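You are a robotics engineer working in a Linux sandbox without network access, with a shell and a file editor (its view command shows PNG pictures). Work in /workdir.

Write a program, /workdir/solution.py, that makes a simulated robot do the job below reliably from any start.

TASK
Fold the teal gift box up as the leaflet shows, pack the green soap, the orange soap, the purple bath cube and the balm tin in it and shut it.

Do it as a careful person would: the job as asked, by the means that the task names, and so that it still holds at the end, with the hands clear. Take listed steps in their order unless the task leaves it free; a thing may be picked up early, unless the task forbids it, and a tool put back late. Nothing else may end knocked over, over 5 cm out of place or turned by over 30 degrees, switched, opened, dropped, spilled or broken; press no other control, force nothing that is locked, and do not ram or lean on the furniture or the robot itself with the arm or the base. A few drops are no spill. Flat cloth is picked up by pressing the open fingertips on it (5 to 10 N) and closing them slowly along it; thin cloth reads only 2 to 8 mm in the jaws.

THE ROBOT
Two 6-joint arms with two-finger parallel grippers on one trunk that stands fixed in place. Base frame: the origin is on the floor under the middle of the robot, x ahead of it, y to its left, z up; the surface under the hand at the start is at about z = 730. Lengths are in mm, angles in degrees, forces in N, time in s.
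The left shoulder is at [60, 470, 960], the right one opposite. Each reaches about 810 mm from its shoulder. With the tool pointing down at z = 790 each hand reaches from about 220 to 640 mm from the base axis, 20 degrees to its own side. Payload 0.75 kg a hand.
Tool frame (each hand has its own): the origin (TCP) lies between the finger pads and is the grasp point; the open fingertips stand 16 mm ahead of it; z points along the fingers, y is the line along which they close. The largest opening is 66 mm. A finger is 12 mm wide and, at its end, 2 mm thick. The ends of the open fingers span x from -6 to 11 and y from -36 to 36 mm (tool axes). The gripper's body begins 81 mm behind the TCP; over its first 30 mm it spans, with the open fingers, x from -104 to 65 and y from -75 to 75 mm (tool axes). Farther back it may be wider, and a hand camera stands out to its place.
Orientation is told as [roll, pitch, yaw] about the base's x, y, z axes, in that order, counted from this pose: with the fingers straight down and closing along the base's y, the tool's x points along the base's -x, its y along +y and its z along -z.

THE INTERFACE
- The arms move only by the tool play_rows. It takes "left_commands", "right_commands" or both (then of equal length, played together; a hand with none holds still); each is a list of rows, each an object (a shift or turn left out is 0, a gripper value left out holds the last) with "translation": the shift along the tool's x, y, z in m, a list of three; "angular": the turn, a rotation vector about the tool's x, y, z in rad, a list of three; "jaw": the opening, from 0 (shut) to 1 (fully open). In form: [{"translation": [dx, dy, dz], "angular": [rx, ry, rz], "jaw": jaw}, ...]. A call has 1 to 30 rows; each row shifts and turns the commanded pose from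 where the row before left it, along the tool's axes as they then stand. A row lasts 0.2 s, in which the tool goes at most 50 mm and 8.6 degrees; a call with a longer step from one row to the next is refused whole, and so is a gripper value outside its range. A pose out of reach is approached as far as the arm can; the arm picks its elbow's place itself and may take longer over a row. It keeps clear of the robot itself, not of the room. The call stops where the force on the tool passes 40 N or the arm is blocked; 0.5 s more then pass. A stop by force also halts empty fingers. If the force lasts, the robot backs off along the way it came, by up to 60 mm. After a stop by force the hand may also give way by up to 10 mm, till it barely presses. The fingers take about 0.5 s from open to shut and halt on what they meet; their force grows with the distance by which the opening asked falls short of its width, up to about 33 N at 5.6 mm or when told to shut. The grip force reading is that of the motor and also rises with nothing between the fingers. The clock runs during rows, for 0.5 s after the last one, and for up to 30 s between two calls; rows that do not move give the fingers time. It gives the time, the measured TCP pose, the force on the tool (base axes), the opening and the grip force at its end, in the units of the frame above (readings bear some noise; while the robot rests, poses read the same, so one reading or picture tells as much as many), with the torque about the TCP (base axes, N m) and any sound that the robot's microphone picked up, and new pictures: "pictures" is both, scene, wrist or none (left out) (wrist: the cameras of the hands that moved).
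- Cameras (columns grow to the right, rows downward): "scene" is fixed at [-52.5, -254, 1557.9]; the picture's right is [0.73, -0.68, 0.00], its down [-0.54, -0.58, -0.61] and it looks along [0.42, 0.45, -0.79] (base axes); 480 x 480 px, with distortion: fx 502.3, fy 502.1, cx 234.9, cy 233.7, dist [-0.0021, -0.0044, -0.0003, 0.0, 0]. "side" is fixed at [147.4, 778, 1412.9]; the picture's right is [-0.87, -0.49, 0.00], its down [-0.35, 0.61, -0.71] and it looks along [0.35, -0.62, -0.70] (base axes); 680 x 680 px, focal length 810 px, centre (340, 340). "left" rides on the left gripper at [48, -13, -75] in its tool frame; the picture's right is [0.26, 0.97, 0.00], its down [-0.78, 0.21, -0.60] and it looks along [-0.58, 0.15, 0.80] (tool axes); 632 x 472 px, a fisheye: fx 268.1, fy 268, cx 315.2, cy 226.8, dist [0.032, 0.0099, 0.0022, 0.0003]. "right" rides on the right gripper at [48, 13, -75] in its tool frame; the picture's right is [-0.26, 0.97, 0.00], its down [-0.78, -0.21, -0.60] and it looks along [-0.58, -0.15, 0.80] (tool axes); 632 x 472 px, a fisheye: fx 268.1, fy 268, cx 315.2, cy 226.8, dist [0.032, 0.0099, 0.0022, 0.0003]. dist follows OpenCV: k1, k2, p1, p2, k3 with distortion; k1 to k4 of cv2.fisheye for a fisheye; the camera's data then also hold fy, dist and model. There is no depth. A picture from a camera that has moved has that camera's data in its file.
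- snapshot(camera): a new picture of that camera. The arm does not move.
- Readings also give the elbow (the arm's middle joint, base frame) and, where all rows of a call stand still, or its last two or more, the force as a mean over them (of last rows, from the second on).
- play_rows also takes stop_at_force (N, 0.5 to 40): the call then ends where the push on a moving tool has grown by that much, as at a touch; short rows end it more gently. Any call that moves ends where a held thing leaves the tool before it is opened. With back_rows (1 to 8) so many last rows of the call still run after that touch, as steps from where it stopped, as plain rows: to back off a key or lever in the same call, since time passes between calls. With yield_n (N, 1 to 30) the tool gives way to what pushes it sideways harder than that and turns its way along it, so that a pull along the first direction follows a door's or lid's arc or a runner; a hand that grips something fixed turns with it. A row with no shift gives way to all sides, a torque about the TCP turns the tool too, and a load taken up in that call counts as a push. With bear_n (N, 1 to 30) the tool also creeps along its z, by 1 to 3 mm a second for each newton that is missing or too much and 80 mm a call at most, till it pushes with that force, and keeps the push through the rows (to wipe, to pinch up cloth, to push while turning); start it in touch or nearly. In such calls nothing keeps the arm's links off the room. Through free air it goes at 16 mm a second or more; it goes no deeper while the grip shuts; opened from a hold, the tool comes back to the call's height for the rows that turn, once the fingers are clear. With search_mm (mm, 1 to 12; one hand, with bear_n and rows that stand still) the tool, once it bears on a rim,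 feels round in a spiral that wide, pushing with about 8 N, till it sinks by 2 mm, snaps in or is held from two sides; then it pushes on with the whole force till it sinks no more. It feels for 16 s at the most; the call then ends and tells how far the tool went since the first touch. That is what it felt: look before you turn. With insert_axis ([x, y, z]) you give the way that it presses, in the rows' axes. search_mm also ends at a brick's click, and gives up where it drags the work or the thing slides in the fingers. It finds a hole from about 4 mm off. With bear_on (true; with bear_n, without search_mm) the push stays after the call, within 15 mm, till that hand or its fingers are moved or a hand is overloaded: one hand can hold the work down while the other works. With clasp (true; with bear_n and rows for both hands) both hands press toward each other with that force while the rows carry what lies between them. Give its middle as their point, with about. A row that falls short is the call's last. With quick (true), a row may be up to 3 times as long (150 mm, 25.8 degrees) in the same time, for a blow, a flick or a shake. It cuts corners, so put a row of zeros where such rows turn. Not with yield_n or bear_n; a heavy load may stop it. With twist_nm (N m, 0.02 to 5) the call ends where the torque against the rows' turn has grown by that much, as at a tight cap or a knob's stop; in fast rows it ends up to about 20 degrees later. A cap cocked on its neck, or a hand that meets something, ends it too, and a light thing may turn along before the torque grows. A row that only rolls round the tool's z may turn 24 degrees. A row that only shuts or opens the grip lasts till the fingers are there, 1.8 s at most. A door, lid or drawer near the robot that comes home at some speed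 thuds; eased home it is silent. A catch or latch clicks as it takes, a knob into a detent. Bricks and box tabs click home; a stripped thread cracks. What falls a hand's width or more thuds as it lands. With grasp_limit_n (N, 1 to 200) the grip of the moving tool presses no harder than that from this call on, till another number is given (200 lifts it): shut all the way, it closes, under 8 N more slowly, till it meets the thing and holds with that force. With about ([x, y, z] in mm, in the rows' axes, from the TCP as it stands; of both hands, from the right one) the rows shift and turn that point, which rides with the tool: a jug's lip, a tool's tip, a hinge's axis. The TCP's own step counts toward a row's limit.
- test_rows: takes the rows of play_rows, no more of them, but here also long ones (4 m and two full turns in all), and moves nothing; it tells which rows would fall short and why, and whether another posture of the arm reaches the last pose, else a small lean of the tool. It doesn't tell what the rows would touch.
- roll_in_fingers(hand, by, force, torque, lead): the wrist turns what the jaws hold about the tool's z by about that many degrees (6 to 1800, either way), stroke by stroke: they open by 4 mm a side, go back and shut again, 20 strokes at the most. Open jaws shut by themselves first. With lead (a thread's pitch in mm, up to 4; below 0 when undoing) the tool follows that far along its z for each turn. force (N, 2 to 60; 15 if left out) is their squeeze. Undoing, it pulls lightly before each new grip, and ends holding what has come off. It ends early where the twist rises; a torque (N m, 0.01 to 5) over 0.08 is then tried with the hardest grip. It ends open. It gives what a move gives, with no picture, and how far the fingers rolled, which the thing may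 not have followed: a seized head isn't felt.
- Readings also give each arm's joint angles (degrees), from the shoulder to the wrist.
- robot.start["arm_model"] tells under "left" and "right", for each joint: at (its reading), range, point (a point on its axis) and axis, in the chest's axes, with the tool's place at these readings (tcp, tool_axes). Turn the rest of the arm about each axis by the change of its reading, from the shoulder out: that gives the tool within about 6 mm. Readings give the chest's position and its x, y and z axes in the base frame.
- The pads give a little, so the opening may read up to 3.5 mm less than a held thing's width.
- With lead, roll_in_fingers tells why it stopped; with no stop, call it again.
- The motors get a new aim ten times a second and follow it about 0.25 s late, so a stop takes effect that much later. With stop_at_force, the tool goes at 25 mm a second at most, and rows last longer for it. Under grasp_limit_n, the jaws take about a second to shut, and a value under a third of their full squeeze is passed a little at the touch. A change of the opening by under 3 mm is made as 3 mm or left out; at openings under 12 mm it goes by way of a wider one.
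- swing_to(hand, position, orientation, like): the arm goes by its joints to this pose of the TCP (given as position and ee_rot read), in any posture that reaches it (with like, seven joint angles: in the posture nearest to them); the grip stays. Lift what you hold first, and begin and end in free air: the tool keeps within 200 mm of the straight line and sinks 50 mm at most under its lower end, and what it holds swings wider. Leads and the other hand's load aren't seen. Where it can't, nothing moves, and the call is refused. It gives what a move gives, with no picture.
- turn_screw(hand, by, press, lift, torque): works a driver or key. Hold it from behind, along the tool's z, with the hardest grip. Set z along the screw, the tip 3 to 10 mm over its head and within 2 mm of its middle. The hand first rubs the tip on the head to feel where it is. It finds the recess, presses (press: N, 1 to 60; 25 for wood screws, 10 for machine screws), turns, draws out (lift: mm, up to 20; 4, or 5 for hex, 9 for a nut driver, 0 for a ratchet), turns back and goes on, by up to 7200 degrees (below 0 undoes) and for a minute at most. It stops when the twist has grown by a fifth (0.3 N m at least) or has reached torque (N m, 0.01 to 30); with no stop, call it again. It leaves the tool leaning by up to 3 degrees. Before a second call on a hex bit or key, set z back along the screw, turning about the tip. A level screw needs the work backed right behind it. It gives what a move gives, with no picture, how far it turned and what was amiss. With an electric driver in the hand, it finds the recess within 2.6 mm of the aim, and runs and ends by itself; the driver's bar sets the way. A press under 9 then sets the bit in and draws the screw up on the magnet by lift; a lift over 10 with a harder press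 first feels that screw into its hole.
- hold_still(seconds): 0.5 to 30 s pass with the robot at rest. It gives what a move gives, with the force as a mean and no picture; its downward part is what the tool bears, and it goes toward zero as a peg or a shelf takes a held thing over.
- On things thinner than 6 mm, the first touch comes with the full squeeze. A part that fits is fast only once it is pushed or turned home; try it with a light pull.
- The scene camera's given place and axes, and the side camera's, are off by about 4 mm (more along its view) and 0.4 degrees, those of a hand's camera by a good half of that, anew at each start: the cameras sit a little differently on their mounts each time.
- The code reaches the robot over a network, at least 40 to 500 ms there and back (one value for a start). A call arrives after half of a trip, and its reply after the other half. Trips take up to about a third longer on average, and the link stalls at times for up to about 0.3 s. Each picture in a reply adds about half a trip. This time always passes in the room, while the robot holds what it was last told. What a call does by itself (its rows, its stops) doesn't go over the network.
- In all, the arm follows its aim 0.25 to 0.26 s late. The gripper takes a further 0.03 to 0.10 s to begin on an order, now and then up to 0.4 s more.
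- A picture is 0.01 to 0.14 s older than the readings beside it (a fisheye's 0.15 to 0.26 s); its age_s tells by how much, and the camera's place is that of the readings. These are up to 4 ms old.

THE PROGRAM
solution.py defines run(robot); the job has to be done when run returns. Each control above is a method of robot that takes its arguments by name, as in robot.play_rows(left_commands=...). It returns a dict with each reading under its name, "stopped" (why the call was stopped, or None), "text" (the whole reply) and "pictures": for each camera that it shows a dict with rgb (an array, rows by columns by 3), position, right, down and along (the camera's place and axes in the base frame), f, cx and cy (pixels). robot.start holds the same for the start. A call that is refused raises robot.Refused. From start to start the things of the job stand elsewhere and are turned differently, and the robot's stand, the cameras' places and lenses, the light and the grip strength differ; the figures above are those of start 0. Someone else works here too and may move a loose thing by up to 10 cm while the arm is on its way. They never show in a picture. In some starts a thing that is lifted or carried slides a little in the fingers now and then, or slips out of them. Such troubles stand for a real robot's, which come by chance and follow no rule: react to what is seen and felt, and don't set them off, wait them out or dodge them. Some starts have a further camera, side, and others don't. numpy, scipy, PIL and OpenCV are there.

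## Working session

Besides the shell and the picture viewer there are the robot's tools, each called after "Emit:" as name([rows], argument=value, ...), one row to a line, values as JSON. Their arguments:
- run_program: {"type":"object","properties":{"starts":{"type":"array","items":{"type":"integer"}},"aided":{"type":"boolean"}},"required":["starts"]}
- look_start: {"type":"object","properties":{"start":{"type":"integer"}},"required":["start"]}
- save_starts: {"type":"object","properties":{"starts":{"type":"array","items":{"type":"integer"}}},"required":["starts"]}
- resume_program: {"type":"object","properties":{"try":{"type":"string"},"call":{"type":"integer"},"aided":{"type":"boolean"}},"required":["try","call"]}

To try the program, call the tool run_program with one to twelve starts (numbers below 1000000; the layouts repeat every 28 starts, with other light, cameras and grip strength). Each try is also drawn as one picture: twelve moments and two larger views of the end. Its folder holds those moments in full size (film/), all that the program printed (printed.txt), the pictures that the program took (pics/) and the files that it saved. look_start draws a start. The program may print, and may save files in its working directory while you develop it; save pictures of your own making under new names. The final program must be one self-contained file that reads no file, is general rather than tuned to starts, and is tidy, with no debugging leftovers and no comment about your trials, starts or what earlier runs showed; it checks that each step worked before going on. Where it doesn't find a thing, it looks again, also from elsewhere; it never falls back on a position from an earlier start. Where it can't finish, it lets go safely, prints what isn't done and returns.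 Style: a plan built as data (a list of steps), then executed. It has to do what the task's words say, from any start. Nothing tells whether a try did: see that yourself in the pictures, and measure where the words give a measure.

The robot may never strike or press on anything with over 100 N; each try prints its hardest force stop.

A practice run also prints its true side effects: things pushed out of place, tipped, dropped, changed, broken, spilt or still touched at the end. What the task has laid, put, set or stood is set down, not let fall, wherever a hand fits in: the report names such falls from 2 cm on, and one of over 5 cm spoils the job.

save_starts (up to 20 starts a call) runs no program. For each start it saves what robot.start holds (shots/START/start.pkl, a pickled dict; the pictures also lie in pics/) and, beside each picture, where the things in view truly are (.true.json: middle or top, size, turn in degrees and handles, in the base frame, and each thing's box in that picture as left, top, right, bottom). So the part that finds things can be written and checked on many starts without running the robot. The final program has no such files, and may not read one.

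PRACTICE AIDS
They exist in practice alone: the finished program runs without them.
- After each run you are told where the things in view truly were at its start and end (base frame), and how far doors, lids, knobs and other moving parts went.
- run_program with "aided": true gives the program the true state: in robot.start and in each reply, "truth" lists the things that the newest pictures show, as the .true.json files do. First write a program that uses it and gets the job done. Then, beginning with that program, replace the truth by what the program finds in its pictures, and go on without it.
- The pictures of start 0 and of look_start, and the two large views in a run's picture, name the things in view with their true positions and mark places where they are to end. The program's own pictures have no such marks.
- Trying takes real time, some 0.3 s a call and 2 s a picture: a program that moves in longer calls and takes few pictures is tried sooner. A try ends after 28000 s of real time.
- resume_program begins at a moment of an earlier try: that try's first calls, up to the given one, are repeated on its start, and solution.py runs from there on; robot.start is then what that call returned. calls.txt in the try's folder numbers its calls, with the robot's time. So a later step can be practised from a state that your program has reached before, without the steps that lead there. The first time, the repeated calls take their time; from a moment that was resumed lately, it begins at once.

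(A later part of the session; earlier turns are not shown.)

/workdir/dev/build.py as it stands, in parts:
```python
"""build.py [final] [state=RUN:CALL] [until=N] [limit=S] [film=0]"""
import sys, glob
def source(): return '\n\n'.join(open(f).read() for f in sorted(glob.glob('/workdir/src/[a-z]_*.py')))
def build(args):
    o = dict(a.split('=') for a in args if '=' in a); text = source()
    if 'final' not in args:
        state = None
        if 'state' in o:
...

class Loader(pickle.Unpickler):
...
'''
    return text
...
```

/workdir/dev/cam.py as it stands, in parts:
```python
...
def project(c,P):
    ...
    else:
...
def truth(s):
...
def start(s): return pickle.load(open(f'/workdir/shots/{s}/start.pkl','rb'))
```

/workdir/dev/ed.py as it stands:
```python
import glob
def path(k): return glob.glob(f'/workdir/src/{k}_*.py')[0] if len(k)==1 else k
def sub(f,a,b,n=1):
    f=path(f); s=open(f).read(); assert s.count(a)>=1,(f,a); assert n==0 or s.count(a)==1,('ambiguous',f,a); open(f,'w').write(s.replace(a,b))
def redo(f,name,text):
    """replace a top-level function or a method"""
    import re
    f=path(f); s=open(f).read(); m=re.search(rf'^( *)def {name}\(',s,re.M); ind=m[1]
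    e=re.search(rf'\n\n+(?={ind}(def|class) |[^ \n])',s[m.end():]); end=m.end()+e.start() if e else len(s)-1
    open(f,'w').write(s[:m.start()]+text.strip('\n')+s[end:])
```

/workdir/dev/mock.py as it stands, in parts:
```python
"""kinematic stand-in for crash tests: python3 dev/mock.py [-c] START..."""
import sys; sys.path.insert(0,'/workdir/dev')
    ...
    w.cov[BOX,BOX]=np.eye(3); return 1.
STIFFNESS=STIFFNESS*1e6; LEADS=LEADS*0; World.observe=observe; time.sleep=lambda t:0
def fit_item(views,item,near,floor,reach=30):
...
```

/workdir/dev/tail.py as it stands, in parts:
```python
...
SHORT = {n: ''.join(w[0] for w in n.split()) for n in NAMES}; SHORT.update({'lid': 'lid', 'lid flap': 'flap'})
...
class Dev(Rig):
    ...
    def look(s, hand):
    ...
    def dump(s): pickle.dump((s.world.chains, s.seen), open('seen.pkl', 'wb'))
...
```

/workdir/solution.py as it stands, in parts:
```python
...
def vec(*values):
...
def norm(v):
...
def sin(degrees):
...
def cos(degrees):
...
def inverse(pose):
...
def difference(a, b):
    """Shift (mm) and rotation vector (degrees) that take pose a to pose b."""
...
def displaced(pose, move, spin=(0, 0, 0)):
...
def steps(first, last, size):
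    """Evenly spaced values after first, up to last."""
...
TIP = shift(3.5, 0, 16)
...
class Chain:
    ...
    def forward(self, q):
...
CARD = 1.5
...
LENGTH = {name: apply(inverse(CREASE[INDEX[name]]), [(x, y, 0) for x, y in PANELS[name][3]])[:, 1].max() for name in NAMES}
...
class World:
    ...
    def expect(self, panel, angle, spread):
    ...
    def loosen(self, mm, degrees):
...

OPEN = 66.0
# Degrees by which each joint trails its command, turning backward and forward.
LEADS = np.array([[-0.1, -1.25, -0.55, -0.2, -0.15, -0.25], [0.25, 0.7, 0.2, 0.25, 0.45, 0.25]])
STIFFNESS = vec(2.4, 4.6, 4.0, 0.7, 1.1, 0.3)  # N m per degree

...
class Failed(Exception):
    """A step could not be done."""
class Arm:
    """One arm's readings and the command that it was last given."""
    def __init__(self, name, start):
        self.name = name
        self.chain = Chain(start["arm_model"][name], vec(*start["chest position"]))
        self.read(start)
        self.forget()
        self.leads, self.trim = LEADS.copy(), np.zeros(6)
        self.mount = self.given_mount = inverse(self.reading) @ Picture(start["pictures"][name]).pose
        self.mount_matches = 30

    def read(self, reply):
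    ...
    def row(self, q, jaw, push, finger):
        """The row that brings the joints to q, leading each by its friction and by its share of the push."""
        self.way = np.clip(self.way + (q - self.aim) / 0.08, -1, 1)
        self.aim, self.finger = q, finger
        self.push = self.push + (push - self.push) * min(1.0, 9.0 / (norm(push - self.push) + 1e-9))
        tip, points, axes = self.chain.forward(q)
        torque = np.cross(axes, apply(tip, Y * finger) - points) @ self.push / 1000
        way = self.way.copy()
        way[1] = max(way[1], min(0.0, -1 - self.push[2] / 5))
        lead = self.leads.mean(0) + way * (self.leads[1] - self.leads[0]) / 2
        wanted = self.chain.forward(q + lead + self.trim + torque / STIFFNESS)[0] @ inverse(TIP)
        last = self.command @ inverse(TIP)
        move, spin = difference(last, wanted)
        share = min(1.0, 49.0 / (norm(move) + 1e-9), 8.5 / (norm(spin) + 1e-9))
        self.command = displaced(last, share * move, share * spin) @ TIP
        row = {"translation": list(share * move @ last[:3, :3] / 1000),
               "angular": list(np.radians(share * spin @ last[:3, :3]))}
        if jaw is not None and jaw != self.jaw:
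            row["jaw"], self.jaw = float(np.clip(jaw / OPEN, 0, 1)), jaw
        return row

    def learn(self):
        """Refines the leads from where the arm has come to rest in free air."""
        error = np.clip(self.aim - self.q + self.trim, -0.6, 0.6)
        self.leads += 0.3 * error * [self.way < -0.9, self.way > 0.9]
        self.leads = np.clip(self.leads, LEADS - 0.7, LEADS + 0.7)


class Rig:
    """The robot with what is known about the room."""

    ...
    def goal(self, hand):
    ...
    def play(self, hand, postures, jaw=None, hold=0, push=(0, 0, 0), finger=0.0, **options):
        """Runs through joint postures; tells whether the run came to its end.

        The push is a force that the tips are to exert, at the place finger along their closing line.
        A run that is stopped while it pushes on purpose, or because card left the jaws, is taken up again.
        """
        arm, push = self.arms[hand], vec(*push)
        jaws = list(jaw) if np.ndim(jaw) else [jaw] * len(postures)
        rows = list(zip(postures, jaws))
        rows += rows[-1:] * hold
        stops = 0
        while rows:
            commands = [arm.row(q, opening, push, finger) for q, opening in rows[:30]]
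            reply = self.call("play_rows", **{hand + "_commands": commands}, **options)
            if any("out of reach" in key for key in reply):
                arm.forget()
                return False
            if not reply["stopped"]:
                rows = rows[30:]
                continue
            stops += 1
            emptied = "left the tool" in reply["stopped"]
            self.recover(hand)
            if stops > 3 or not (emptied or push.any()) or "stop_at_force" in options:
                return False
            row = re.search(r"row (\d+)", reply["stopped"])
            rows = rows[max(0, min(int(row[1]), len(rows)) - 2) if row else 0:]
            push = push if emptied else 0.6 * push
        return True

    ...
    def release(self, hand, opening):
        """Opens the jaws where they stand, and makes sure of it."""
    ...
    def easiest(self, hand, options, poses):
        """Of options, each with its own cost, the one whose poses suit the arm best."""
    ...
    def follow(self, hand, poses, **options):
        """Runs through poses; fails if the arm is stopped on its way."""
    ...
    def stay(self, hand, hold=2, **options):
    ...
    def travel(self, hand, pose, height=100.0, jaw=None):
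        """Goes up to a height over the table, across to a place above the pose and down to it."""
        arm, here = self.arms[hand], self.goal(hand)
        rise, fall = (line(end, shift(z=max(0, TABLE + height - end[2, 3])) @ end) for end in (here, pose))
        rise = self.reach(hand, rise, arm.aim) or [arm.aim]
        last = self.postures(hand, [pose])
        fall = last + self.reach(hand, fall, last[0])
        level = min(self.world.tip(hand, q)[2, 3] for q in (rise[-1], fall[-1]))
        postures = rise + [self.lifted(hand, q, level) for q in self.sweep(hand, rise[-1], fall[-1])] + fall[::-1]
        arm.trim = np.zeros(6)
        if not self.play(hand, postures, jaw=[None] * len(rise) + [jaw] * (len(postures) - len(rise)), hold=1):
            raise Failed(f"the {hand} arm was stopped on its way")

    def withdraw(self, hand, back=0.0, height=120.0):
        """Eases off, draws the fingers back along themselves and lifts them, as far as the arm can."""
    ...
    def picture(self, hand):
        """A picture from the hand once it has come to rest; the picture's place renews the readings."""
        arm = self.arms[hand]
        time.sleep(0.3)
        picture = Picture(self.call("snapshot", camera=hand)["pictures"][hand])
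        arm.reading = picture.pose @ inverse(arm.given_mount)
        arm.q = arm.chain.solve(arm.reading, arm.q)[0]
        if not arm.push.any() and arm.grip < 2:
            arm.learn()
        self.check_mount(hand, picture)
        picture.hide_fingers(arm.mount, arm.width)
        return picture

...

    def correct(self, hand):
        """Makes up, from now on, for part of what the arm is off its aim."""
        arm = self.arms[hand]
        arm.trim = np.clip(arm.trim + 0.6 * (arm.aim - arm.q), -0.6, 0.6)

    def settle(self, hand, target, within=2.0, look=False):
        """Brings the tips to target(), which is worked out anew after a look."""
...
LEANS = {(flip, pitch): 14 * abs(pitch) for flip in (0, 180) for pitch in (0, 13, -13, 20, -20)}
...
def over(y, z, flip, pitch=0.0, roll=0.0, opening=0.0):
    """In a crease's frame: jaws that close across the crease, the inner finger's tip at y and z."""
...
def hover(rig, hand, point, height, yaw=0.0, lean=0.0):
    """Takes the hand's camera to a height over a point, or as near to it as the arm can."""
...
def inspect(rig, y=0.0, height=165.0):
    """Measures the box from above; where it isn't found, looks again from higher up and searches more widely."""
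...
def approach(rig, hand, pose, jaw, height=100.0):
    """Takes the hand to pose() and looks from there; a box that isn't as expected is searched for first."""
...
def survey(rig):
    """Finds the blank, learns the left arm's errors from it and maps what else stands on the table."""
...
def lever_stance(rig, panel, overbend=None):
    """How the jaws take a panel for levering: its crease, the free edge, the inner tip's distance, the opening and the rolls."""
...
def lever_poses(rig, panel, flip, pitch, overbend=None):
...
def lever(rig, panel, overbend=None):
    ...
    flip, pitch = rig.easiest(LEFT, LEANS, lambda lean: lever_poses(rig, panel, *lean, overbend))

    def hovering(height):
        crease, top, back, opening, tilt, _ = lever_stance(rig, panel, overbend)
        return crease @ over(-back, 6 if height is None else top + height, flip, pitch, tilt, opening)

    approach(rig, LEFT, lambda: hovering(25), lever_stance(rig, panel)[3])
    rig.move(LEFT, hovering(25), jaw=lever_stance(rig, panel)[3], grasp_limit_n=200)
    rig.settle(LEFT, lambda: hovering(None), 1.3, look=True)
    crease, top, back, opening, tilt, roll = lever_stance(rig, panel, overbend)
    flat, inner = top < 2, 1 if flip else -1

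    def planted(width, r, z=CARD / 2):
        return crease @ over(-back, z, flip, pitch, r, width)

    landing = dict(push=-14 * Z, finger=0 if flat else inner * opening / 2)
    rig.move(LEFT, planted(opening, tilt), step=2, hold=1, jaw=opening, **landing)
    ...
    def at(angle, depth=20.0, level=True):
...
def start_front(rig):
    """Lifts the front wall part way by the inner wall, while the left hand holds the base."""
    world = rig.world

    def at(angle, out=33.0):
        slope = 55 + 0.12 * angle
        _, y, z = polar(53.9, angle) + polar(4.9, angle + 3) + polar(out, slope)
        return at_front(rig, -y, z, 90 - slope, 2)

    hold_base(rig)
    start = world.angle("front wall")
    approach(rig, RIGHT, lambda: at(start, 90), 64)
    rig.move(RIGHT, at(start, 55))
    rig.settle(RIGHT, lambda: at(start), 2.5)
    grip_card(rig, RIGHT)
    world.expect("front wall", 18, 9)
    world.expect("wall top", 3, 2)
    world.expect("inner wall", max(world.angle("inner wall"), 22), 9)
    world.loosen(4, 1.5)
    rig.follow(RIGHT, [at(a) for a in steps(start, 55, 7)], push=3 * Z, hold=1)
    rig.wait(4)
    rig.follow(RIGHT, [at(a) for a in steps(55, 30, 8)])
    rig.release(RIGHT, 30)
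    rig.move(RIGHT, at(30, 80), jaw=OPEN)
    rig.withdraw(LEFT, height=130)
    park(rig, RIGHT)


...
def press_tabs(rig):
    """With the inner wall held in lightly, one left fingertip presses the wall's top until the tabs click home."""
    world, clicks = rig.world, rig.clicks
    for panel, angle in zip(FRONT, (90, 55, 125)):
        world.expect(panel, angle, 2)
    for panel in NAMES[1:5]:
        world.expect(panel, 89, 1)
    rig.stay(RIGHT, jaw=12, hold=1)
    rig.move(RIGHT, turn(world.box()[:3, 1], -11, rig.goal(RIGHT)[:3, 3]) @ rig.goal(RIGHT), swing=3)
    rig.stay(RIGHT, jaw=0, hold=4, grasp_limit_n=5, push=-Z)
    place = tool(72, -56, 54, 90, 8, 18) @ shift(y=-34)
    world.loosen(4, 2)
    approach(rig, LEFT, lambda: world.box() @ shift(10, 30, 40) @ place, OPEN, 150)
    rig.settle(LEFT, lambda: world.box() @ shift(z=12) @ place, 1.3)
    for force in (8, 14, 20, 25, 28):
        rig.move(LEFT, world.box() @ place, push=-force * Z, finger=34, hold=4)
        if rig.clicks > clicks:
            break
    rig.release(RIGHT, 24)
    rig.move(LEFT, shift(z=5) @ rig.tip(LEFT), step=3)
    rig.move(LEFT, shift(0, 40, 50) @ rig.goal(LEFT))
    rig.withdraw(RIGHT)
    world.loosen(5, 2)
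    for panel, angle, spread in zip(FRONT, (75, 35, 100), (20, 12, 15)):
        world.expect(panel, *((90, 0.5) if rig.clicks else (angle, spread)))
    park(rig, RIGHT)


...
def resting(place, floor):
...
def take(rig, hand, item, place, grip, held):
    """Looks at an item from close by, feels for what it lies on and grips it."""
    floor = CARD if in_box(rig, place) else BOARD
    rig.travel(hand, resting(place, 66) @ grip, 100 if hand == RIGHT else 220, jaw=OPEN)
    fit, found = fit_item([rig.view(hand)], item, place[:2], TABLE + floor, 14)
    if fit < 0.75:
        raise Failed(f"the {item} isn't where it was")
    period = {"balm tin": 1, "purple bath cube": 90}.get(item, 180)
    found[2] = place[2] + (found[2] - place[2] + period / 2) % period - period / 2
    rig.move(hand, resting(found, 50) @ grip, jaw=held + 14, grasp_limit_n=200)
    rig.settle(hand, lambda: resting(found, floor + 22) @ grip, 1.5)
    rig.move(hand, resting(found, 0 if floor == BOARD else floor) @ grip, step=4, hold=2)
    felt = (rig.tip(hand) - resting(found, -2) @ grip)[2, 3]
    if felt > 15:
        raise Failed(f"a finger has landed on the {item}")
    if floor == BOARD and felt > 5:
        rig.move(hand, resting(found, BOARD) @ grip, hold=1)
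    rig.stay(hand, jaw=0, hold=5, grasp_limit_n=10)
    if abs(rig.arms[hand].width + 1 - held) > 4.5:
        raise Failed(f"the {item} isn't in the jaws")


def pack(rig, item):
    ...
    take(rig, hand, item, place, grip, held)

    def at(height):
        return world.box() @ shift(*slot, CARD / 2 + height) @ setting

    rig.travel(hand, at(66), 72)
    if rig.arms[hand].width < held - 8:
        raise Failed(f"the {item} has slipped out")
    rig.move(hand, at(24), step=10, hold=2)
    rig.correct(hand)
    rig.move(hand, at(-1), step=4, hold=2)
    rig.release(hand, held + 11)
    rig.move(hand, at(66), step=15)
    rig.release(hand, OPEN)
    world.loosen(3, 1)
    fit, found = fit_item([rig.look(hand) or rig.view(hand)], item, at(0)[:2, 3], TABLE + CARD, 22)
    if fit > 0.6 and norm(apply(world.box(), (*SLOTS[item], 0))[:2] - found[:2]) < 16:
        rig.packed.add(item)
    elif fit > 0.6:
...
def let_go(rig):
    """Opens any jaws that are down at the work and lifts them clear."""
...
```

```bash
cd /workdir; cp -r src dev/src_043; python3 - <<'E'
import sys; sys.path.insert(0,'dev')
from ed import *
sub('e','''# Degrees by which each joint trails its command, turning backward and forward.
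LEADS = np.array([[-0.1, -1.25, -0.55, -0.2, -0.15, -0.25], [0.25, 0.7, 0.2, 0.25, 0.45, 0.25]])
''','''FRICTION = vec(0.15, 0.52, 0.33, 0.13, 0.23, 0.16)  # Degrees by which each unloaded joint trails its command.
''')
sub('e','''        self.forget()
        self.leads, self.trim = LEADS.copy(), np.zeros(6)
''','''        self.forget(0.75)
''')
redo('e','forget','''
    def sag(self, q):
        """Degrees by which each joint has to be led against the weight that it bears."""
        tip, points, axes = self.chain.forward(q)
        wrist, hand = (np.cross(axes, point - points)[:, 2] / 1000 for point in (points[4], tip[:3, 3]))
        return wrist * (0, 2.68, 1.2, 0, 0, 0) + hand * (0, 0, 0, 1.84, 0.53, 0)

    def relax(self):
        self.aim, self.way = self.q.copy(), np.zeros(6)
        self.push, self.finger, self.jaw = np.zeros(3), 0.0, None

    def forget(self, sagged=0.25):
        """After a stop the robot goes on from about where the arm is."""
        self.relax()
        self.command, self.lessons = self.chain.forward(self.q + sagged * self.sag(self.q))[0], 0
''')
sub('e','''        way = self.way.copy()
        way[1] = max(way[1], min(0.0, -1 - self.push[2] / 5))
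        lead = self.leads.mean(0) + way * (self.leads[1] - self.leads[0]) / 2
        wanted = self.chain.forward(q + lead + self.trim + torque / STIFFNESS)[0] @ inverse(TIP)
''','''        way, sag = self.way.copy(), self.sag(q)
        way[1] = max(way[1], min(FLOOR, -1 - self.push[2] / 5))
        lead = sag + way * (FRICTION - (0, 0.46 * sag[1], 0, 0, 0, 0)) + torque / STIFFNESS
        wanted = self.chain.forward(q + lead)[0] @ inverse(TIP)
''')
sub('e','OPEN = 66.0\n','OPEN = 66.0\nFLOOR = -0.6\n')
redo('e','learn','''
    def learn(self):
        """Refines what the robot's command is taken to be, from where the arm has come to rest in free air."""
        move, spin = difference(self.chain.forward(self.aim)[0], self.reading)
        self.lessons += 1
        gain = 0.8 / self.lessons
        self.command = displaced(self.command, max(gain, 0.35) * move.clip(-8 * gain - 2, 8 * gain + 2),
                                 max(0.7 * gain, 0.15) * spin.clip(-1, 1))
''')
sub('e','''        arm.trim = np.zeros(6)
''','')
sub('e','''            raise Failed(f"the {hand} arm was stopped on its way")
''','''            raise Failed(f"the {hand} arm was stopped on its way")
        arm.learn()
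''')
sub('e','''        if not arm.push.any() and arm.grip < 2:
            arm.learn()
''','')
s=open(path('e')).read(); s=s[:s.index('    def correct(')]+'''    def settle(self, hand, target, within=2.5, look=False):
        """Brings the tips through free air to target(), which is worked out anew after a look."""
        arm = self.arms[hand]
        for attempt in range(3):
            self.move(hand, target(), step=10, hold=2)
            if look and attempt == 0:
                self.look(hand)
            if norm((self.tip(hand) - self.goal(hand))[:3, 3]) > 9:
                arm.lessons = 0
                raise Failed(f"the {hand} hand is held off its place")
            arm.learn()
            if norm((self.tip(hand) - target())[:3, 3]) < within:
                return
'''; open(path('e'),'w').write(s)
sub('i','''    rig.move(hand, at(24), step=10, hold=2)
    rig.correct(hand)
''','''    rig.settle(hand, lambda: at(24), 4)
''')
sub('i',', 1.5)\n    rig.move(hand, resting(found, 0',')\n    rig.move(hand, resting(found, 0')
sub('z','arm.forget()','arm.relax()')
sub('h','lambda: hovering(None), 1.3, look=True','lambda: hovering(None), look=True')
sub('h','lambda: at(start), 2.5)','lambda: at(start))')
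sub('h','@ place, 1.3)','@ place, 2)')
sub('dev/mock.py','LEADS=LEADS*0;','FRICTION=FRICTION*0; Arm.sag=lambda s,q:np.zeros(6);')
E
grep -n "trim\|leads\|correct(" src/*.py dev/tail.py
cat > dev/exp_lever.py <<'E'


SETS = [dict(press=14, squeeze=8, shove=0, tilt=-1.5), dict(press=14, squeeze=15, shove=0, tilt=-1.5), dict(press=14, squeeze=8, shove=6, tilt=-1.5),
        dict(press=14, squeeze=12, shove=3, tilt=-3.5), dict(press=20, squeeze=12, shove=0, tilt=-1.5), dict(press=14, squeeze=15, shove=6, tilt=-1.5)]
def run(robot):
    g = rig = Dev(robot); world = rig.world; out = open('lever.txt', 'w', buffering=1); last = {}
    plain = rig.call
    def call(control, **k):
        reply = plain(control, **k); last.update(reply); return reply
    rig.call = call
    survey(rig); first = int(abs(robot.start['pictures']['scene']['position'][0]) * 1000) % 6
    for number, panel in enumerate(('inner wall', 'right side', 'lid flap', 'right lid wing', 'left side', 'left lid wing')):
        k = (first + number) % len(SETS); P = SETS[k]; length = LENGTH[panel]; arm = rig.arms[LEFT]
        try:
            flip, pitch = rig.easiest(LEFT, LEANS, lambda lean: lever_poses(rig, panel, *lean))
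            def hovering(height):
                crease, top, back, opening, tilt, _ = lever_stance(rig, panel)
                return crease @ over(-back, 6 if height is None else top + height, flip, pitch, P['tilt'], opening)
            approach(rig, LEFT, lambda: hovering(25), lever_stance(rig, panel)[3])
            rig.move(LEFT, hovering(25), jaw=lever_stance(rig, panel)[3], grasp_limit_n=200)
            rig.settle(LEFT, lambda: hovering(None), look=True)
            crease, top, back, opening, _, roll = lever_stance(rig, panel); tilt = P['tilt']; inner = 1 if flip else -1; text = []
            def planted(width, r, z=CARD / 2): return crease @ over(-back, z + 2.7 * sin(max(r, 0)), flip, pitch, r, width)
            def note(what, shot=False):
                if shot: rig.call('snapshot', camera=LEFT)
                F = arm.force @ crease[:3, :3]; M = vec(*last['left_torque']) @ crease[:3, 0]
                text.append(f"{what} w{arm.width:.1f} g{arm.grip:.0f} F{F[1]:.0f},{F[2]:.0f} M{M:.1f}" + (f" a{rig.fresh.get(panel, -99):.0f}" if shot else ''))
            push = -P['press'] * Z; shove = push - P['shove'] * crease[:3, 1]
            rig.move(LEFT, planted(opening, tilt), step=2, hold=1, jaw=opening, push=push); note('land')
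            rig.stay(LEFT, jaw=length + back - 4, hold=0, grasp_limit_n=18, push=shove); note('sq')
            for a, b, size in ((tilt, 3, 2.3), (3, 8, 3), (8, 16, 4), (16, roll, 4)):
                rolls = steps(a, b, size); contact = 1 + back * sin(rolls)
                gaps = np.sqrt(length ** 2 - contact ** 2) + back * cos(rolls)
                rig.follow(LEFT, list(map(planted, gaps, rolls)), jaw=gaps - 12, push=shove, finger=inner * gaps[-1] / 2, grasp_limit_n=P['squeeze']); note(f'r{b:.0f}', True)
            world.loosen(7, 2.5); world.expect(panel, 20, 14); width = gaps[-1]
            widths = steps(width, OPEN, 14)
            easing = [planted(w, roll - 10 * (i + 1) / len(widths), 6) for i, w in enumerate(widths)]
            rig.follow(LEFT, [planted(width, roll, 3), planted(width, roll, 5)] + easing, jaw=[None, None, *widths], grasp_limit_n=200)
            rig.release(LEFT, OPEN)
            rig.move(LEFT, crease @ over(-back - 5, length + 20, flip, pitch, roll / 2, OPEN))
            before = world.x[:2].copy(); hover(rig, LEFT, crease[:2, 3] + (-40, 0), 165); rig.look(LEFT) or inspect(rig)
            print(k, SHORT[panel], f"{rig.fresh.get(panel, -99):.0f}", f"drift{(world.x[:2] - before) @ crease[:2, 1]:.0f} |", ' | '.join(text), file=out)
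        except Failed as e:
            print(k, SHORT[panel], e, file=out); let_go(rig)
    g.dump()
E
cat > dev/exp.py <<'E'
import sys; sys.path.insert(0,'/workdir/dev')
from build import build
open('/workdir/solution.py','w').write(build(sys.argv[2:])+open(f'/workdir/dev/exp_{sys.argv[1]}.py').read())
E
python3 dev/exp.py lever; python3 -m py_compile solution.py; python3 - <<'E'
import sys; sys.path.insert(0,'/workdir/dev')
from cam import truth,start
for n in range(28):
    t=truth(n)['teal gift box']; print(n,[round(v) for v in t['centre'][:2]],round(t['yaw']),'side' in start(n)['pictures'],end=' | ')
E
```

```text
0 [323, 251] -116 True | 1 [393, 296] -23 True | 2 [374, 193] 17 True | 3 [521, 242] -36 True | 4 [492, 203] -32 True | 5 [371, 217] 169 True | 6 [325, 149] -97 True | 7 [418, 128] -15 True | 8 [330, 149] -102 True | 9 [341, 120] -109 True | 10 [433, 150] 178 True | 11 [409, 167] -56 True | 12 [371, 151] -45 True | 13 [364, 239] -70 True | 14 [367, 320] -107 True | 15 [446, 249] 1 True | 16 [381, 276] 39 True | 17 [468, 186] -13 True | 18 [340, 207] -58 True | 19 [380, 225] -8 True | 20 [446, 228] -37 True | 21 [449, 206] -23 True | 22 [337, 117] -84 True | 23 [371, 107] -26 True | 24 [494, 263] -8 True | 25 [442, 369] -10 True | 26 [381, 109] -23 True | 27 [478, 65] -26 True | 
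```

Emit:
run_program(starts=[15,43,71,99,19,47,75,103,21,49], aided=true)

```text
start 15: the program ran to its end; ended at 191 s after 138 calls; force stops 2, the hardest at 48 N; side effects: none; picture: runs/046_start15/film.png
truly, at the start (base frame, mm): teal gift box middle [446.0, 249.0, 731.0], turned 1.0 degrees; green soap middle [330.0, -125.0, 747.0], turned 44.0 degrees; teal gift box inside top [446.0, 250.0, 732.0], turned 1.0 degrees; orange soap middle [450.0, -134.0, 747.0], turned 37.0 degrees; purple bath cube middle [395.0, -70.0, 747.0], turned 46.0 degrees; balm tin middle [384.0, -190.0, 747.0], turned 40.0 degrees; teal gift box left front ear middle [329.0, 161.0, 731.0], turned to -0.0 degrees (shut 90.0, open 0.0); teal gift box front wall middle [447.0, 162.0, 731.0], turned to -0.0 degrees (shut 90.0, open 0.0); teal gift box wall top middle [447.0, 133.0, 731.0], turned to 0.0 degrees (shut 90.0, open 0.0); teal gift box left side middle [328.0, 248.0, 731.0], turned to -0.0 degrees (shut 90.0, open 0.0); teal gift box inner wall middle [448.0, 104.0, 731.0], turned to 0.0 degrees (shut 90.0, open 0.0); teal gift box left back ear middle [327.0, 334.0, 731.0], turned to 0.0 degrees (shut 90.0, open 0.0); bamboo soap board middle [390.0, -130.0, 734.0], turned 40.0 degrees; teal gift box back wall middle [445.0, 336.0, 731.0], turned to -0.0 degrees (shut 90.0, open 0.0); teal gift box right front ear middle [565.0, 164.0, 731.0], turned to -0.0 degrees (shut 90.0, open 0.0); teal gift box right side middle [564.0, 250.0, 731.0], turned to -0.0 degrees (shut 90.0, open 0.0)
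truly, at the end (base frame, mm): teal gift box middle [423.0, 256.0, 731.0], turned 1.0 degrees; green soap middle [330.0, -125.0, 747.0], turned 44.0 degrees; teal gift box inside top [423.0, 257.0, 732.0], turned 1.0 degrees; orange soap middle [450.0, -134.0, 747.0], turned 37.0 degrees; purple bath cube middle [395.0, -70.0, 747.0], turned 46.0 degrees; balm tin middle [384.0, -190.0, 747.0], turned 40.0 degrees; teal gift box left lid wing middle [312.0, 427.0, 731.0], turned to 0.1 degrees (shut 90.0, open 0.0); teal gift box lid middle [420.0, 426.0, 731.0], turned to 0.0 degrees (shut 90.0, open 0.0); teal gift box lid flap middle [418.0, 504.0, 731.0], turned to 0.6 degrees (shut 90.0, open 0.0); teal gift box left back ear middle [303.0, 340.0, 731.0], turned to 0.2 degrees (shut 90.0, open 0.0); teal gift box back wall middle [421.0, 343.0, 731.0], turned to -0.0 degrees (shut 90.0, open 0.0); teal gift box left side middle [305.0, 254.0, 731.0], turned to 0.4 degrees (shut 90.0, open 0.0); teal gift box right lid wing middle [527.0, 431.0, 732.0], turned to 2.9 degrees (shut 90.0, open 0.0); bamboo soap board middle [390.0, -130.0, 734.0], turned 40.0 degrees; teal gift box right back ear middle [539.0, 344.0, 731.0], turned to 0.2 degrees (shut 90.0, open 0.0); teal gift box left front ear middle [306.0, 167.0, 731.0], turned to 0.6 degrees (shut 90.0, open 0.0)
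truly, parts that move: teal gift box left front ear turns from 90 (shut) to 0 (open) degrees: -0 at the start, -0 to 0.7 on the way, 0.6 at the end; teal gift box front wall turns from 90 (shut) to 0 (open) degrees: -0 at the start, -3.1 to 0.5 on the way, 0 at the end; teal gift box wall top turns from 90 (shut) to 0 (open) degrees: 0 at the start, -1 to 5.3 on the way, 0.4 at the end; teal gift box left side turns from 90 (shut) to 0 (open) degrees: -0 at the start, -0 to 10.1 on the way, 0.4 at the end; teal gift box inner wall turns from 90 (shut) to 0 (open) degrees: 0 at the start, -0.1 to 5.8 on the way, 0.9 at the end; teal gift box left back ear turns from 90 (shut) to 0 (open) degrees: 0 at the start, 0 to 0.2 on the way, 0.2 at the end; teal gift box back wall turns from 90 (shut) to 0 (open) degrees: -0 at the start, -0.1 to -0 on the way, -0 at the end; teal gift box right front ear turns from 90 (shut) to 0 (open) degrees: -0 at the start, -0 to 0.7 on the way, 0.6 at the end

start 43: the program ran to its end; ended at 191 s after 136 calls; force stops 0; side effects: none; picture: runs/046_start43/film.png
truly, at the start (base frame, mm): teal gift box middle [446.0, 249.0, 731.0], turned 1.0 degrees; green soap middle [330.0, -125.0, 747.0], turned 44.0 degrees; teal gift box inside top [446.0, 250.0, 732.0], turned 1.0 degrees; orange soap middle [450.0, -134.0, 747.0], turned 37.0 degrees; purple bath cube middle [395.0, -70.0, 747.0], turned 46.0 degrees; balm tin middle [384.0, -190.0, 747.0], turned 40.0 degrees; teal gift box left front ear middle [329.0, 161.0, 731.0], turned to -0.0 degrees (shut 90.0, open 0.0); bamboo soap board middle [390.0, -130.0, 734.0], turned 40.0 degrees; teal gift box front wall middle [447.0, 162.0, 731.0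], turned to -0.0 degrees (shut 90.0, open 0.0); teal gift box left side middle [328.0, 248.0, 731.0], turned to -0.0 degrees (shut 90.0, open 0.0); teal gift box wall top middle [447.0, 133.0, 731.0], turned to 0.0 degrees (shut 90.0, open 0.0); teal gift box inner wall middle [448.0, 104.0, 731.0], turned to 0.0 degrees (shut 90.0, open 0.0); teal gift box left back ear middle [327.0, 334.0, 731.0], turned to 0.0 degrees (shut 90.0, open 0.0); teal gift box back wall middle [445.0, 336.0, 731.0], turned to -0.0 degrees (shut 90.0, open 0.0); teal gift box right front ear middle [565.0, 164.0, 731.0], turned to -0.0 degrees (shut 90.0, open 0.0); teal gift box right side middle [564.0, 250.0, 731.0], turned to -0.0 degrees (shut 90.0, open 0.0)
truly, at the end (base frame, mm): teal gift box middle [420.0, 256.0, 731.0], turned -3.0 degrees; green soap middle [330.0, -125.0, 747.0], turned 44.0 degrees; teal gift box inside top [420.0, 257.0, 732.0], turned -3.0 degrees; orange soap middle [450.0, -134.0, 747.0], turned 37.0 degrees; purple bath cube middle [395.0, -70.0, 747.0], turned 46.0 degrees; balm tin middle [384.0, -190.0, 747.0], turned 40.0 degrees; teal gift box left lid wing middle [322.0, 434.0, 731.0], turned to 0.2 degrees (shut 90.0, open 0.0); teal gift box lid middle [429.0, 426.0, 731.0], turned to 0.0 degrees (shut 90.0, open 0.0); teal gift box left back ear middle [307.0, 348.0, 734.0], turned to 0.0 degrees (shut 90.0, open 0.0); teal gift box lid flap middle [433.0, 504.0, 731.0], turned to 1.0 degrees (shut 90.0, open 0.0); teal gift box back wall middle [425.0, 343.0, 731.0], turned to -0.0 degrees (shut 90.0, open 0.0); teal gift box left side middle [302.0, 262.0, 734.0], turned to 6.3 degrees (shut 90.0, open 0.0); teal gift box right lid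 wing middle [536.0, 423.0, 731.0], turned to 1.4 degrees (shut 90.0, open 0.0); bamboo soap board middle [390.0, -130.0, 734.0], turned 40.0 degrees; teal gift box right back ear middle [542.0, 336.0, 731.0], turned to 0.0 degrees (shut 90.0, open 0.0); teal gift box right side middle [538.0, 250.0, 731.0], turned to 0.1 degrees (shut 90.0, open 0.0)
truly, parts that move: teal gift box left front ear turns from 90 (shut) to 0 (open) degrees: -0 at the start, -0 to 0.1 on the way, 0.1 at the end; teal gift box front wall turns from 90 (shut) to 0 (open) degrees: -0 at the start, -0 to -0 on the way, 0 at the end; teal gift box left side turns from 90 (shut) to 0 (open) degrees: -0 at the start, -0 to 20.5 on the way, 6.3 at the end; teal gift box wall top turns from 90 (shut) to 0 (open) degrees: 0 at the start, 0 to 8.9 on the way, 0.2 at the end; teal gift box inner wall turns from 90 (shut) to 0 (open) degrees: 0 at the start, -0.1 to 9.5 on the way, 2.6 at the end; teal gift box left back ear turns from 90 (shut) to 0 (open) degrees: 0 at the start, 0 to 0 on the way, 0 at the end; teal gift box back wall turns from 90 (shut) to 0 (open) degrees: -0 at the start, -0.1 to 0.1 on the way, -0 at the end; teal gift box right front ear turns from 90 (shut) to 0 (open) degrees: -0 at the start, -0 to -0 on the way, 0 at the end

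start 71: the program ran to its end; ended at 191 s after 138 calls; force stops 0; side effects: none; picture: runs/046_start71/film.png
truly, at the start (base frame, mm): teal gift box middle [446.0, 249.0, 731.0], turned 1.0 degrees; green soap middle [330.0, -125.0, 747.0], turned 44.0 degrees; teal gift box inside top [446.0, 250.0, 732.0], turned 1.0 degrees; orange soap middle [450.0, -134.0, 747.0], turned 37.0 degrees; purple bath cube middle [395.0, -70.0, 747.0], turned 46.0 degrees; balm tin middle [384.0, -190.0, 747.0], turned 40.0 degrees; teal gift box front wall middle [447.0, 162.0, 731.0], turned to -0.0 degrees (shut 90.0, open 0.0); teal gift box left front ear middle [329.0, 161.0, 731.0], turned to -0.0 degrees (shut 90.0, open 0.0); teal gift box wall top middle [447.0, 133.0, 731.0], turned to 0.0 degrees (shut 90.0, open 0.0); teal gift box inner wall middle [448.0, 104.0, 731.0], turned to 0.0 degrees (shut 90.0, open 0.0); teal gift box left side middle [328.0, 248.0, 731.0], turned to -0.0 degrees (shut 90.0, open 0.0); teal gift box right front ear middle [565.0, 164.0, 731.0], turned to -0.0 degrees (shut 90.0, open 0.0); teal gift box back wall middle [445.0, 336.0, 731.0], turned to -0.0 degrees (shut 90.0, open 0.0); teal gift box left back ear middle [327.0, 334.0, 731.0], turned to 0.0 degrees (shut 90.0, open 0.0); teal gift box right side middle [564.0, 250.0, 731.0], turned to -0.0 degrees (shut 90.0, open 0.0); bamboo soap board middle [390.0, -130.0, 734.0], turned 40.0 degrees
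truly, at the end (base frame, mm): teal gift box middle [442.0, 247.0, 731.0], turned 2.0 degrees; green soap middle [330.0, -125.0, 747.0], turned 44.0 degrees; teal gift box inside top [442.0, 248.0, 732.0], turned 2.0 degrees; orange soap middle [450.0, -134.0, 747.0], turned 37.0 degrees; purple bath cube middle [395.0, -70.0, 747.0], turned 46.0 degrees; balm tin middle [384.0, -190.0, 747.0], turned 40.0 degrees; teal gift box left lid wing middle [328.0, 415.0, 731.0], turned to 0.1 degrees (shut 90.0, open 0.0); teal gift box left back ear middle [323.0, 328.0, 740.0], turned to -0.0 degrees (shut 90.0, open 0.0); teal gift box lid middle [435.0, 417.0, 731.0], turned to 0.0 degrees (shut 90.0, open 0.0); teal gift box lid flap middle [432.0, 495.0, 731.0], turned to 1.0 degrees (shut 90.0, open 0.0); teal gift box back wall middle [439.0, 334.0, 731.0], turned to -0.0 degrees (shut 90.0, open 0.0); teal gift box left side middle [326.0, 242.0, 740.0], turned to 19.2 degrees (shut 90.0, open 0.0); teal gift box right lid wing middle [541.0, 424.0, 738.0], turned to 19.5 degrees (shut 90.0, open 0.0); bamboo soap board middle [390.0, -130.0, 734.0], turned 40.0 degrees; teal gift box right back ear middle [556.0, 338.0, 731.0], turned to 0.1 degrees (shut 90.0, open 0.0); teal gift box left front ear middle [330.0, 156.0, 740.0], turned to -0.1 degrees (shut 90.0, open 0.0)
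truly, parts that move: teal gift box front wall turns from 90 (shut) to 0 (open) degrees: -0 at the start, -0 to 0.3 on the way, 0.3 at the end; teal gift box left front ear turns from 90 (shut) to 0 (open) degrees: -0 at the start, -0.1 to -0 on the way, -0.1 at the end; teal gift box wall top turns from 90 (shut) to 0 (open) degrees: 0 at the start, 0 to 9.7 on the way, 0.1 at the end; teal gift box inner wall turns from 90 (shut) to 0 (open) degrees: 0 at the start, -0.2 to 10 on the way, 3 at the end; teal gift box left side turns from 90 (shut) to 0 (open) degrees: -0 at the start, -0 to 46.5 on the way, 19.2 at the end; teal gift box right front ear turns from 90 (shut) to 0 (open) degrees: -0 at the start, -0 to 0.1 on the way, 0.1 at the end; teal gift box back wall turns from 90 (shut) to 0 (open) degrees: -0 at the start, -0.1 to 0.1 on the way, -0 at the end; teal gift box left back ear turns from 90 (shut) to 0 (open) degrees: 0 at the start, 0 to 0 on the way, -0 at the end

start 99: the program ran to its end; ended at 191 s after 137 calls; force stops 0; side effects: none; picture: runs/046_start99/film.png
truly, at the start (base frame, mm): teal gift box middle [446.0, 249.0, 731.0], turned 1.0 degrees; green soap middle [330.0, -125.0, 747.0], turned 44.0 degrees; teal gift box inside top [446.0, 250.0, 732.0], turned 1.0 degrees; orange soap middle [450.0, -134.0, 747.0], turned 37.0 degrees; purple bath cube middle [395.0, -70.0, 747.0], turned 46.0 degrees; balm tin middle [384.0, -190.0, 747.0], turned 40.0 degrees; bamboo soap board middle [390.0, -130.0, 734.0], turned 40.0 degrees; teal gift box left front ear middle [329.0, 161.0, 731.0], turned to -0.0 degrees (shut 90.0, open 0.0); teal gift box left side middle [328.0, 248.0, 731.0], turned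 to -0.0 degrees (shut 90.0, open 0.0); teal gift box wall top middle [447.0, 133.0, 731.0], turned to 0.0 degrees (shut 90.0, open 0.0); teal gift box front wall middle [447.0, 162.0, 731.0], turned to -0.0 degrees (shut 90.0, open 0.0); teal gift box inner wall middle [448.0, 104.0, 731.0], turned to 0.0 degrees (shut 90.0, open 0.0); teal gift box left back ear middle [327.0, 334.0, 731.0], turned to 0.0 degrees (shut 90.0, open 0.0); teal gift box back wall middle [445.0, 336.0, 731.0], turned to -0.0 degrees (shut 90.0, open 0.0); teal gift box right front ear middle [565.0, 164.0, 731.0], turned to -0.0 degrees (shut 90.0, open 0.0); teal gift box right side middle [564.0, 250.0, 731.0], turned to -0.0 degrees (shut 90.0, open 0.0)
truly, at the end (base frame, mm): teal gift box middle [452.0, 252.0, 731.0], turned 0.0 degrees; green soap middle [330.0, -125.0, 747.0], turned 44.0 degrees; teal gift box inside top [452.0, 253.0, 732.0], turned 0.0 degrees; orange soap middle [450.0, -134.0, 747.0], turned 37.0 degrees; purple bath cube middle [395.0, -70.0, 747.0], turned 46.0 degrees; balm tin middle [384.0, -190.0, 747.0], turned 40.0 degrees; teal gift box left lid wing middle [345.0, 425.0, 731.0], turned to 0.0 degrees (shut 90.0, open 0.0); teal gift box lid middle [452.0, 422.0, 731.0], turned to 0.0 degrees (shut 90.0, open 0.0); teal gift box left back ear middle [335.0, 338.0, 737.0], turned to 0.1 degrees (shut 90.0, open 0.0); teal gift box lid flap middle [452.0, 501.0, 731.0], turned to 0.6 degrees (shut 90.0, open 0.0); teal gift box back wall middle [452.0, 339.0, 731.0], turned to -0.0 degrees (shut 90.0, open 0.0); teal gift box left side middle [334.0, 252.0, 737.0], turned to 13.4 degrees (shut 90.0, open 0.0); teal gift box right lid wing middle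 [559.0, 425.0, 731.0], turned to 0.8 degrees (shut 90.0, open 0.0); bamboo soap board middle [390.0, -130.0, 734.0], turned 40.0 degrees; teal gift box right back ear middle [570.0, 338.0, 731.0], turned to 0.2 degrees (shut 90.0, open 0.0); teal gift box left front ear middle [334.0, 166.0, 737.0], turned to 0.0 degrees (shut 90.0, open 0.0)
truly, parts that move: teal gift box left front ear turns from 90 (shut) to 0 (open) degrees: -0 at the start, -0 to -0 on the way, 0 at the end; teal gift box left side turns from 90 (shut) to 0 (open) degrees: -0 at the start, -0 to 20.3 on the way, 13.4 at the end; teal gift box wall top turns from 90 (shut) to 0 (open) degrees: 0 at the start, 0 to 9.6 on the way, 0.2 at the end; teal gift box front wall turns from 90 (shut) to 0 (open) degrees: -0 at the start, -0 to 0.1 on the way, 0 at the end; teal gift box inner wall turns from 90 (shut) to 0 (open) degrees: 0 at the start, 0 to 9.9 on the way, 0 at the end; teal gift box left back ear turns from 90 (shut) to 0 (open) degrees: 0 at the start, 0 to 0.1 on the way, 0.1 at the end; teal gift box back wall turns from 90 (shut) to 0 (open) degrees: -0 at the start, -0.1 to 0.1 on the way, -0 at the end; teal gift box right front ear turns from 90 (shut) to 0 (open) degrees: -0 at the start, -0 to -0 on the way, 0 at the end

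start 19: the program ran to its end; ended at 159 s after 113 calls; force stops 0; side effects: none; picture: runs/046_start19/film.png
truly, at the start (base frame, mm): teal gift box middle [380.0, 225.0, 731.0], turned -8.0 degrees; green soap middle [463.0, -88.0, 747.0], turned -146.0 degrees; teal gift box inside top [380.0, 226.0, 732.0], turned -8.0 degrees; orange soap middle [346.0, -58.0, 747.0], turned -153.0 degrees; purple bath cube middle [388.0, -131.0, 747.0], turned -144.0 degrees; balm tin middle [421.0, -15.0, 747.0], turned -150.0 degrees; teal gift box front wall middle [368.0, 139.0, 731.0], turned to -0.0 degrees (shut 90.0, open 0.0); teal gift box wall top middle [364.0, 110.0, 731.0], turned to -0.0 degrees (shut 90.0, open 0.0); teal gift box inner wall middle [360.0, 81.0, 731.0], turned to 0.0 degrees (shut 90.0, open 0.0); teal gift box right front ear middle [485.0, 123.0, 731.0], turned to -0.0 degrees (shut 90.0, open 0.0); teal gift box right side middle [497.0, 209.0, 731.0], turned to -0.0 degrees (shut 90.0, open 0.0); teal gift box left front ear middle [251.0, 155.0, 731.0], turned to -0.0 degrees (shut 90.0, open 0.0); teal gift box left side middle [263.0, 241.0, 731.0], turned to -0.0 degrees (shut 90.0, open 0.0); teal gift box back wall middle [392.0, 311.0, 731.0], turned to -0.0 degrees (shut 90.0, open 0.0); bamboo soap board middle [404.0, -73.0, 734.0], turned -150.0 degrees; teal gift box right back ear middle [508.0, 294.0, 731.0], turned to 0.0 degrees (shut 90.0, open 0.0)
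truly, at the end (base frame, mm): teal gift box middle [372.0, 213.0, 731.0], turned -8.0 degrees; green soap middle [462.0, -99.0, 747.0], turned -148.0 degrees; teal gift box inside top [372.0, 214.0, 732.0], turned -8.0 degrees; orange soap middle [347.0, -66.0, 747.0], turned -156.0 degrees; purple bath cube middle [386.0, -140.0, 747.0], turned -147.0 degrees; balm tin middle [423.0, -25.0, 747.0], turned -153.0 degrees; teal gift box left lid wing middle [290.0, 399.0, 731.0], turned to 1.1 degrees (shut 90.0, open 0.0); teal gift box lid flap middle [407.0, 457.0, 741.0], turned to 25.8 degrees (shut 90.0, open 0.0); teal gift box lid middle [396.0, 381.0, 731.0], turned to 0.0 degrees (shut 90.0, open 0.0); teal gift box left back ear middle [268.0, 315.0, 731.0], turned to 0.0 degrees (shut 90.0, open 0.0); teal gift box back wall middle [384.0, 299.0, 731.0], turned to -0.0 degrees (shut 90.0, open 0.0); teal gift box left side middle [255.0, 229.0, 731.0], turned to 0.0 degrees (shut 90.0, open 0.0); teal gift box right lid wing middle [503.0, 369.0, 731.0], turned to 0.2 degrees (shut 90.0, open 0.0); teal gift box right back ear middle [501.0, 281.0, 731.0], turned to 0.0 degrees (shut 90.0, open 0.0); bamboo soap board middle [404.0, -87.0, 734.0], turned -154.0 degrees; teal gift box left front ear middle [243.0, 144.0, 731.0], turned to 0.0 degrees (shut 90.0, open 0.0)
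truly, parts that move: teal gift box front wall turns from 90 (shut) to 0 (open) degrees: -0 at the start, -0 to -0 on the way, -0 at the end; teal gift box wall top turns from 90 (shut) to 0 (open) degrees: -0 at the start, -0 to 10 on the way, 0.3 at the end; teal gift box inner wall turns from 90 (shut) to 0 (open) degrees: 0 at the start, -0.1 to 10.2 on the way, 2.6 at the end; teal gift box right front ear turns from 90 (shut) to 0 (open) degrees: -0 at the start, -0 to 0.1 on the way, 0 at the end; teal gift box right side turns from 90 (shut) to 0 (open) degrees: -0 at the start, -0 to 4.9 on the way, 0 at the end; teal gift box left front ear turns from 90 (shut) to 0 (open) degrees: -0 at the start, -0 to 0.1 on the way, 0 at the end; teal gift box left side turns from 90 (shut) to 0 (open) degrees: -0 at the start, -0 to -0 on the way, 0 at the end; teal gift box back wall turns from 90 (shut) to 0 (open) degrees: -0 at the start, -0 to 0.1 on the way, -0 at the end

start 47: the program ran to its end; ended at 162 s after 113 calls; force stops 0; side effects: none; picture: runs/046_start47/film.png
truly, at the start (base frame, mm): teal gift box middle [380.0, 225.0, 731.0], turned -8.0 degrees; green soap middle [463.0, -88.0, 747.0], turned -146.0 degrees; teal gift box inside top [380.0, 226.0, 732.0], turned -8.0 degrees; orange soap middle [346.0, -58.0, 747.0], turned -153.0 degrees; purple bath cube middle [388.0, -131.0, 747.0], turned -144.0 degrees; balm tin middle [421.0, -15.0, 747.0], turned -150.0 degrees; teal gift box front wall middle [368.0, 139.0, 731.0], turned to -0.0 degrees (shut 90.0, open 0.0); teal gift box wall top middle [364.0, 110.0, 731.0], turned to -0.0 degrees (shut 90.0, open 0.0); bamboo soap board middle [404.0,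 -73.0, 734.0], turned -150.0 degrees; teal gift box inner wall middle [360.0, 81.0, 731.0], turned to 0.0 degrees (shut 90.0, open 0.0); teal gift box left front ear middle [251.0, 155.0, 731.0], turned to -0.0 degrees (shut 90.0, open 0.0); teal gift box left side middle [263.0, 241.0, 731.0], turned to -0.0 degrees (shut 90.0, open 0.0); teal gift box right front ear middle [485.0, 123.0, 731.0], turned to -0.0 degrees (shut 90.0, open 0.0); teal gift box right side middle [497.0, 209.0, 731.0], turned to -0.0 degrees (shut 90.0, open 0.0); teal gift box back wall middle [392.0, 311.0, 731.0], turned to -0.0 degrees (shut 90.0, open 0.0); teal gift box left back ear middle [275.0, 326.0, 731.0], turned to 0.0 degrees (shut 90.0, open 0.0)
truly, at the end (base frame, mm): teal gift box middle [371.0, 210.0, 731.0], turned -8.0 degrees; green soap middle [462.0, -95.0, 747.0], turned -147.0 degrees; teal gift box inside top [371.0, 211.0, 732.0], turned -8.0 degrees; orange soap middle [346.0, -64.0, 747.0], turned -155.0 degrees; purple bath cube middle [386.0, -137.0, 747.0], turned -146.0 degrees; balm tin middle [422.0, -21.0, 747.0], turned -152.0 degrees; teal gift box left lid wing middle [290.0, 396.0, 731.0], turned to 1.2 degrees (shut 90.0, open 0.0); teal gift box lid middle [395.0, 378.0, 731.0], turned to 0.0 degrees (shut 90.0, open 0.0); teal gift box lid flap middle [407.0, 454.0, 739.0], turned to 19.2 degrees (shut 90.0, open 0.0); teal gift box left back ear middle [267.0, 312.0, 731.0], turned to 0.0 degrees (shut 90.0, open 0.0); teal gift box back wall middle [383.0, 295.0, 731.0], turned to -0.0 degrees (shut 90.0, open 0.0); teal gift box left side middle [254.0, 227.0, 731.0], turned to 0.0 degrees (shut 90.0, open 0.0); teal gift box right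 lid wing middle [502.0, 365.0, 732.0], turned to 3.3 degrees (shut 90.0, open 0.0); teal gift box right back ear middle [500.0, 278.0, 731.0], turned to 0.0 degrees (shut 90.0, open 0.0); bamboo soap board middle [404.0, -85.0, 734.0], turned -153.0 degrees; teal gift box left front ear middle [242.0, 141.0, 731.0], turned to 0.1 degrees (shut 90.0, open 0.0)
truly, parts that move: teal gift box front wall turns from 90 (shut) to 0 (open) degrees: -0 at the start, -0 to 0.1 on the way, 0 at the end; teal gift box wall top turns from 90 (shut) to 0 (open) degrees: -0 at the start, -0 to 9.9 on the way, 0.3 at the end; teal gift box inner wall turns from 90 (shut) to 0 (open) degrees: 0 at the start, -0.1 to 10.1 on the way, 0.7 at the end; teal gift box left front ear turns from 90 (shut) to 0 (open) degrees: -0 at the start, -0 to 0.1 on the way, 0.1 at the end; teal gift box left side turns from 90 (shut) to 0 (open) degrees: -0 at the start, -0 to -0 on the way, 0 at the end; teal gift box right front ear turns from 90 (shut) to 0 (open) degrees: -0 at the start, -0 to -0 on the way, 0 at the end; teal gift box right side turns from 90 (shut) to 0 (open) degrees: -0 at the start, -0 to 1 on the way, 0.9 at the end; teal gift box back wall turns from 90 (shut) to 0 (open) degrees: -0 at the start, -0.1 to -0 on the way, -0 at the end

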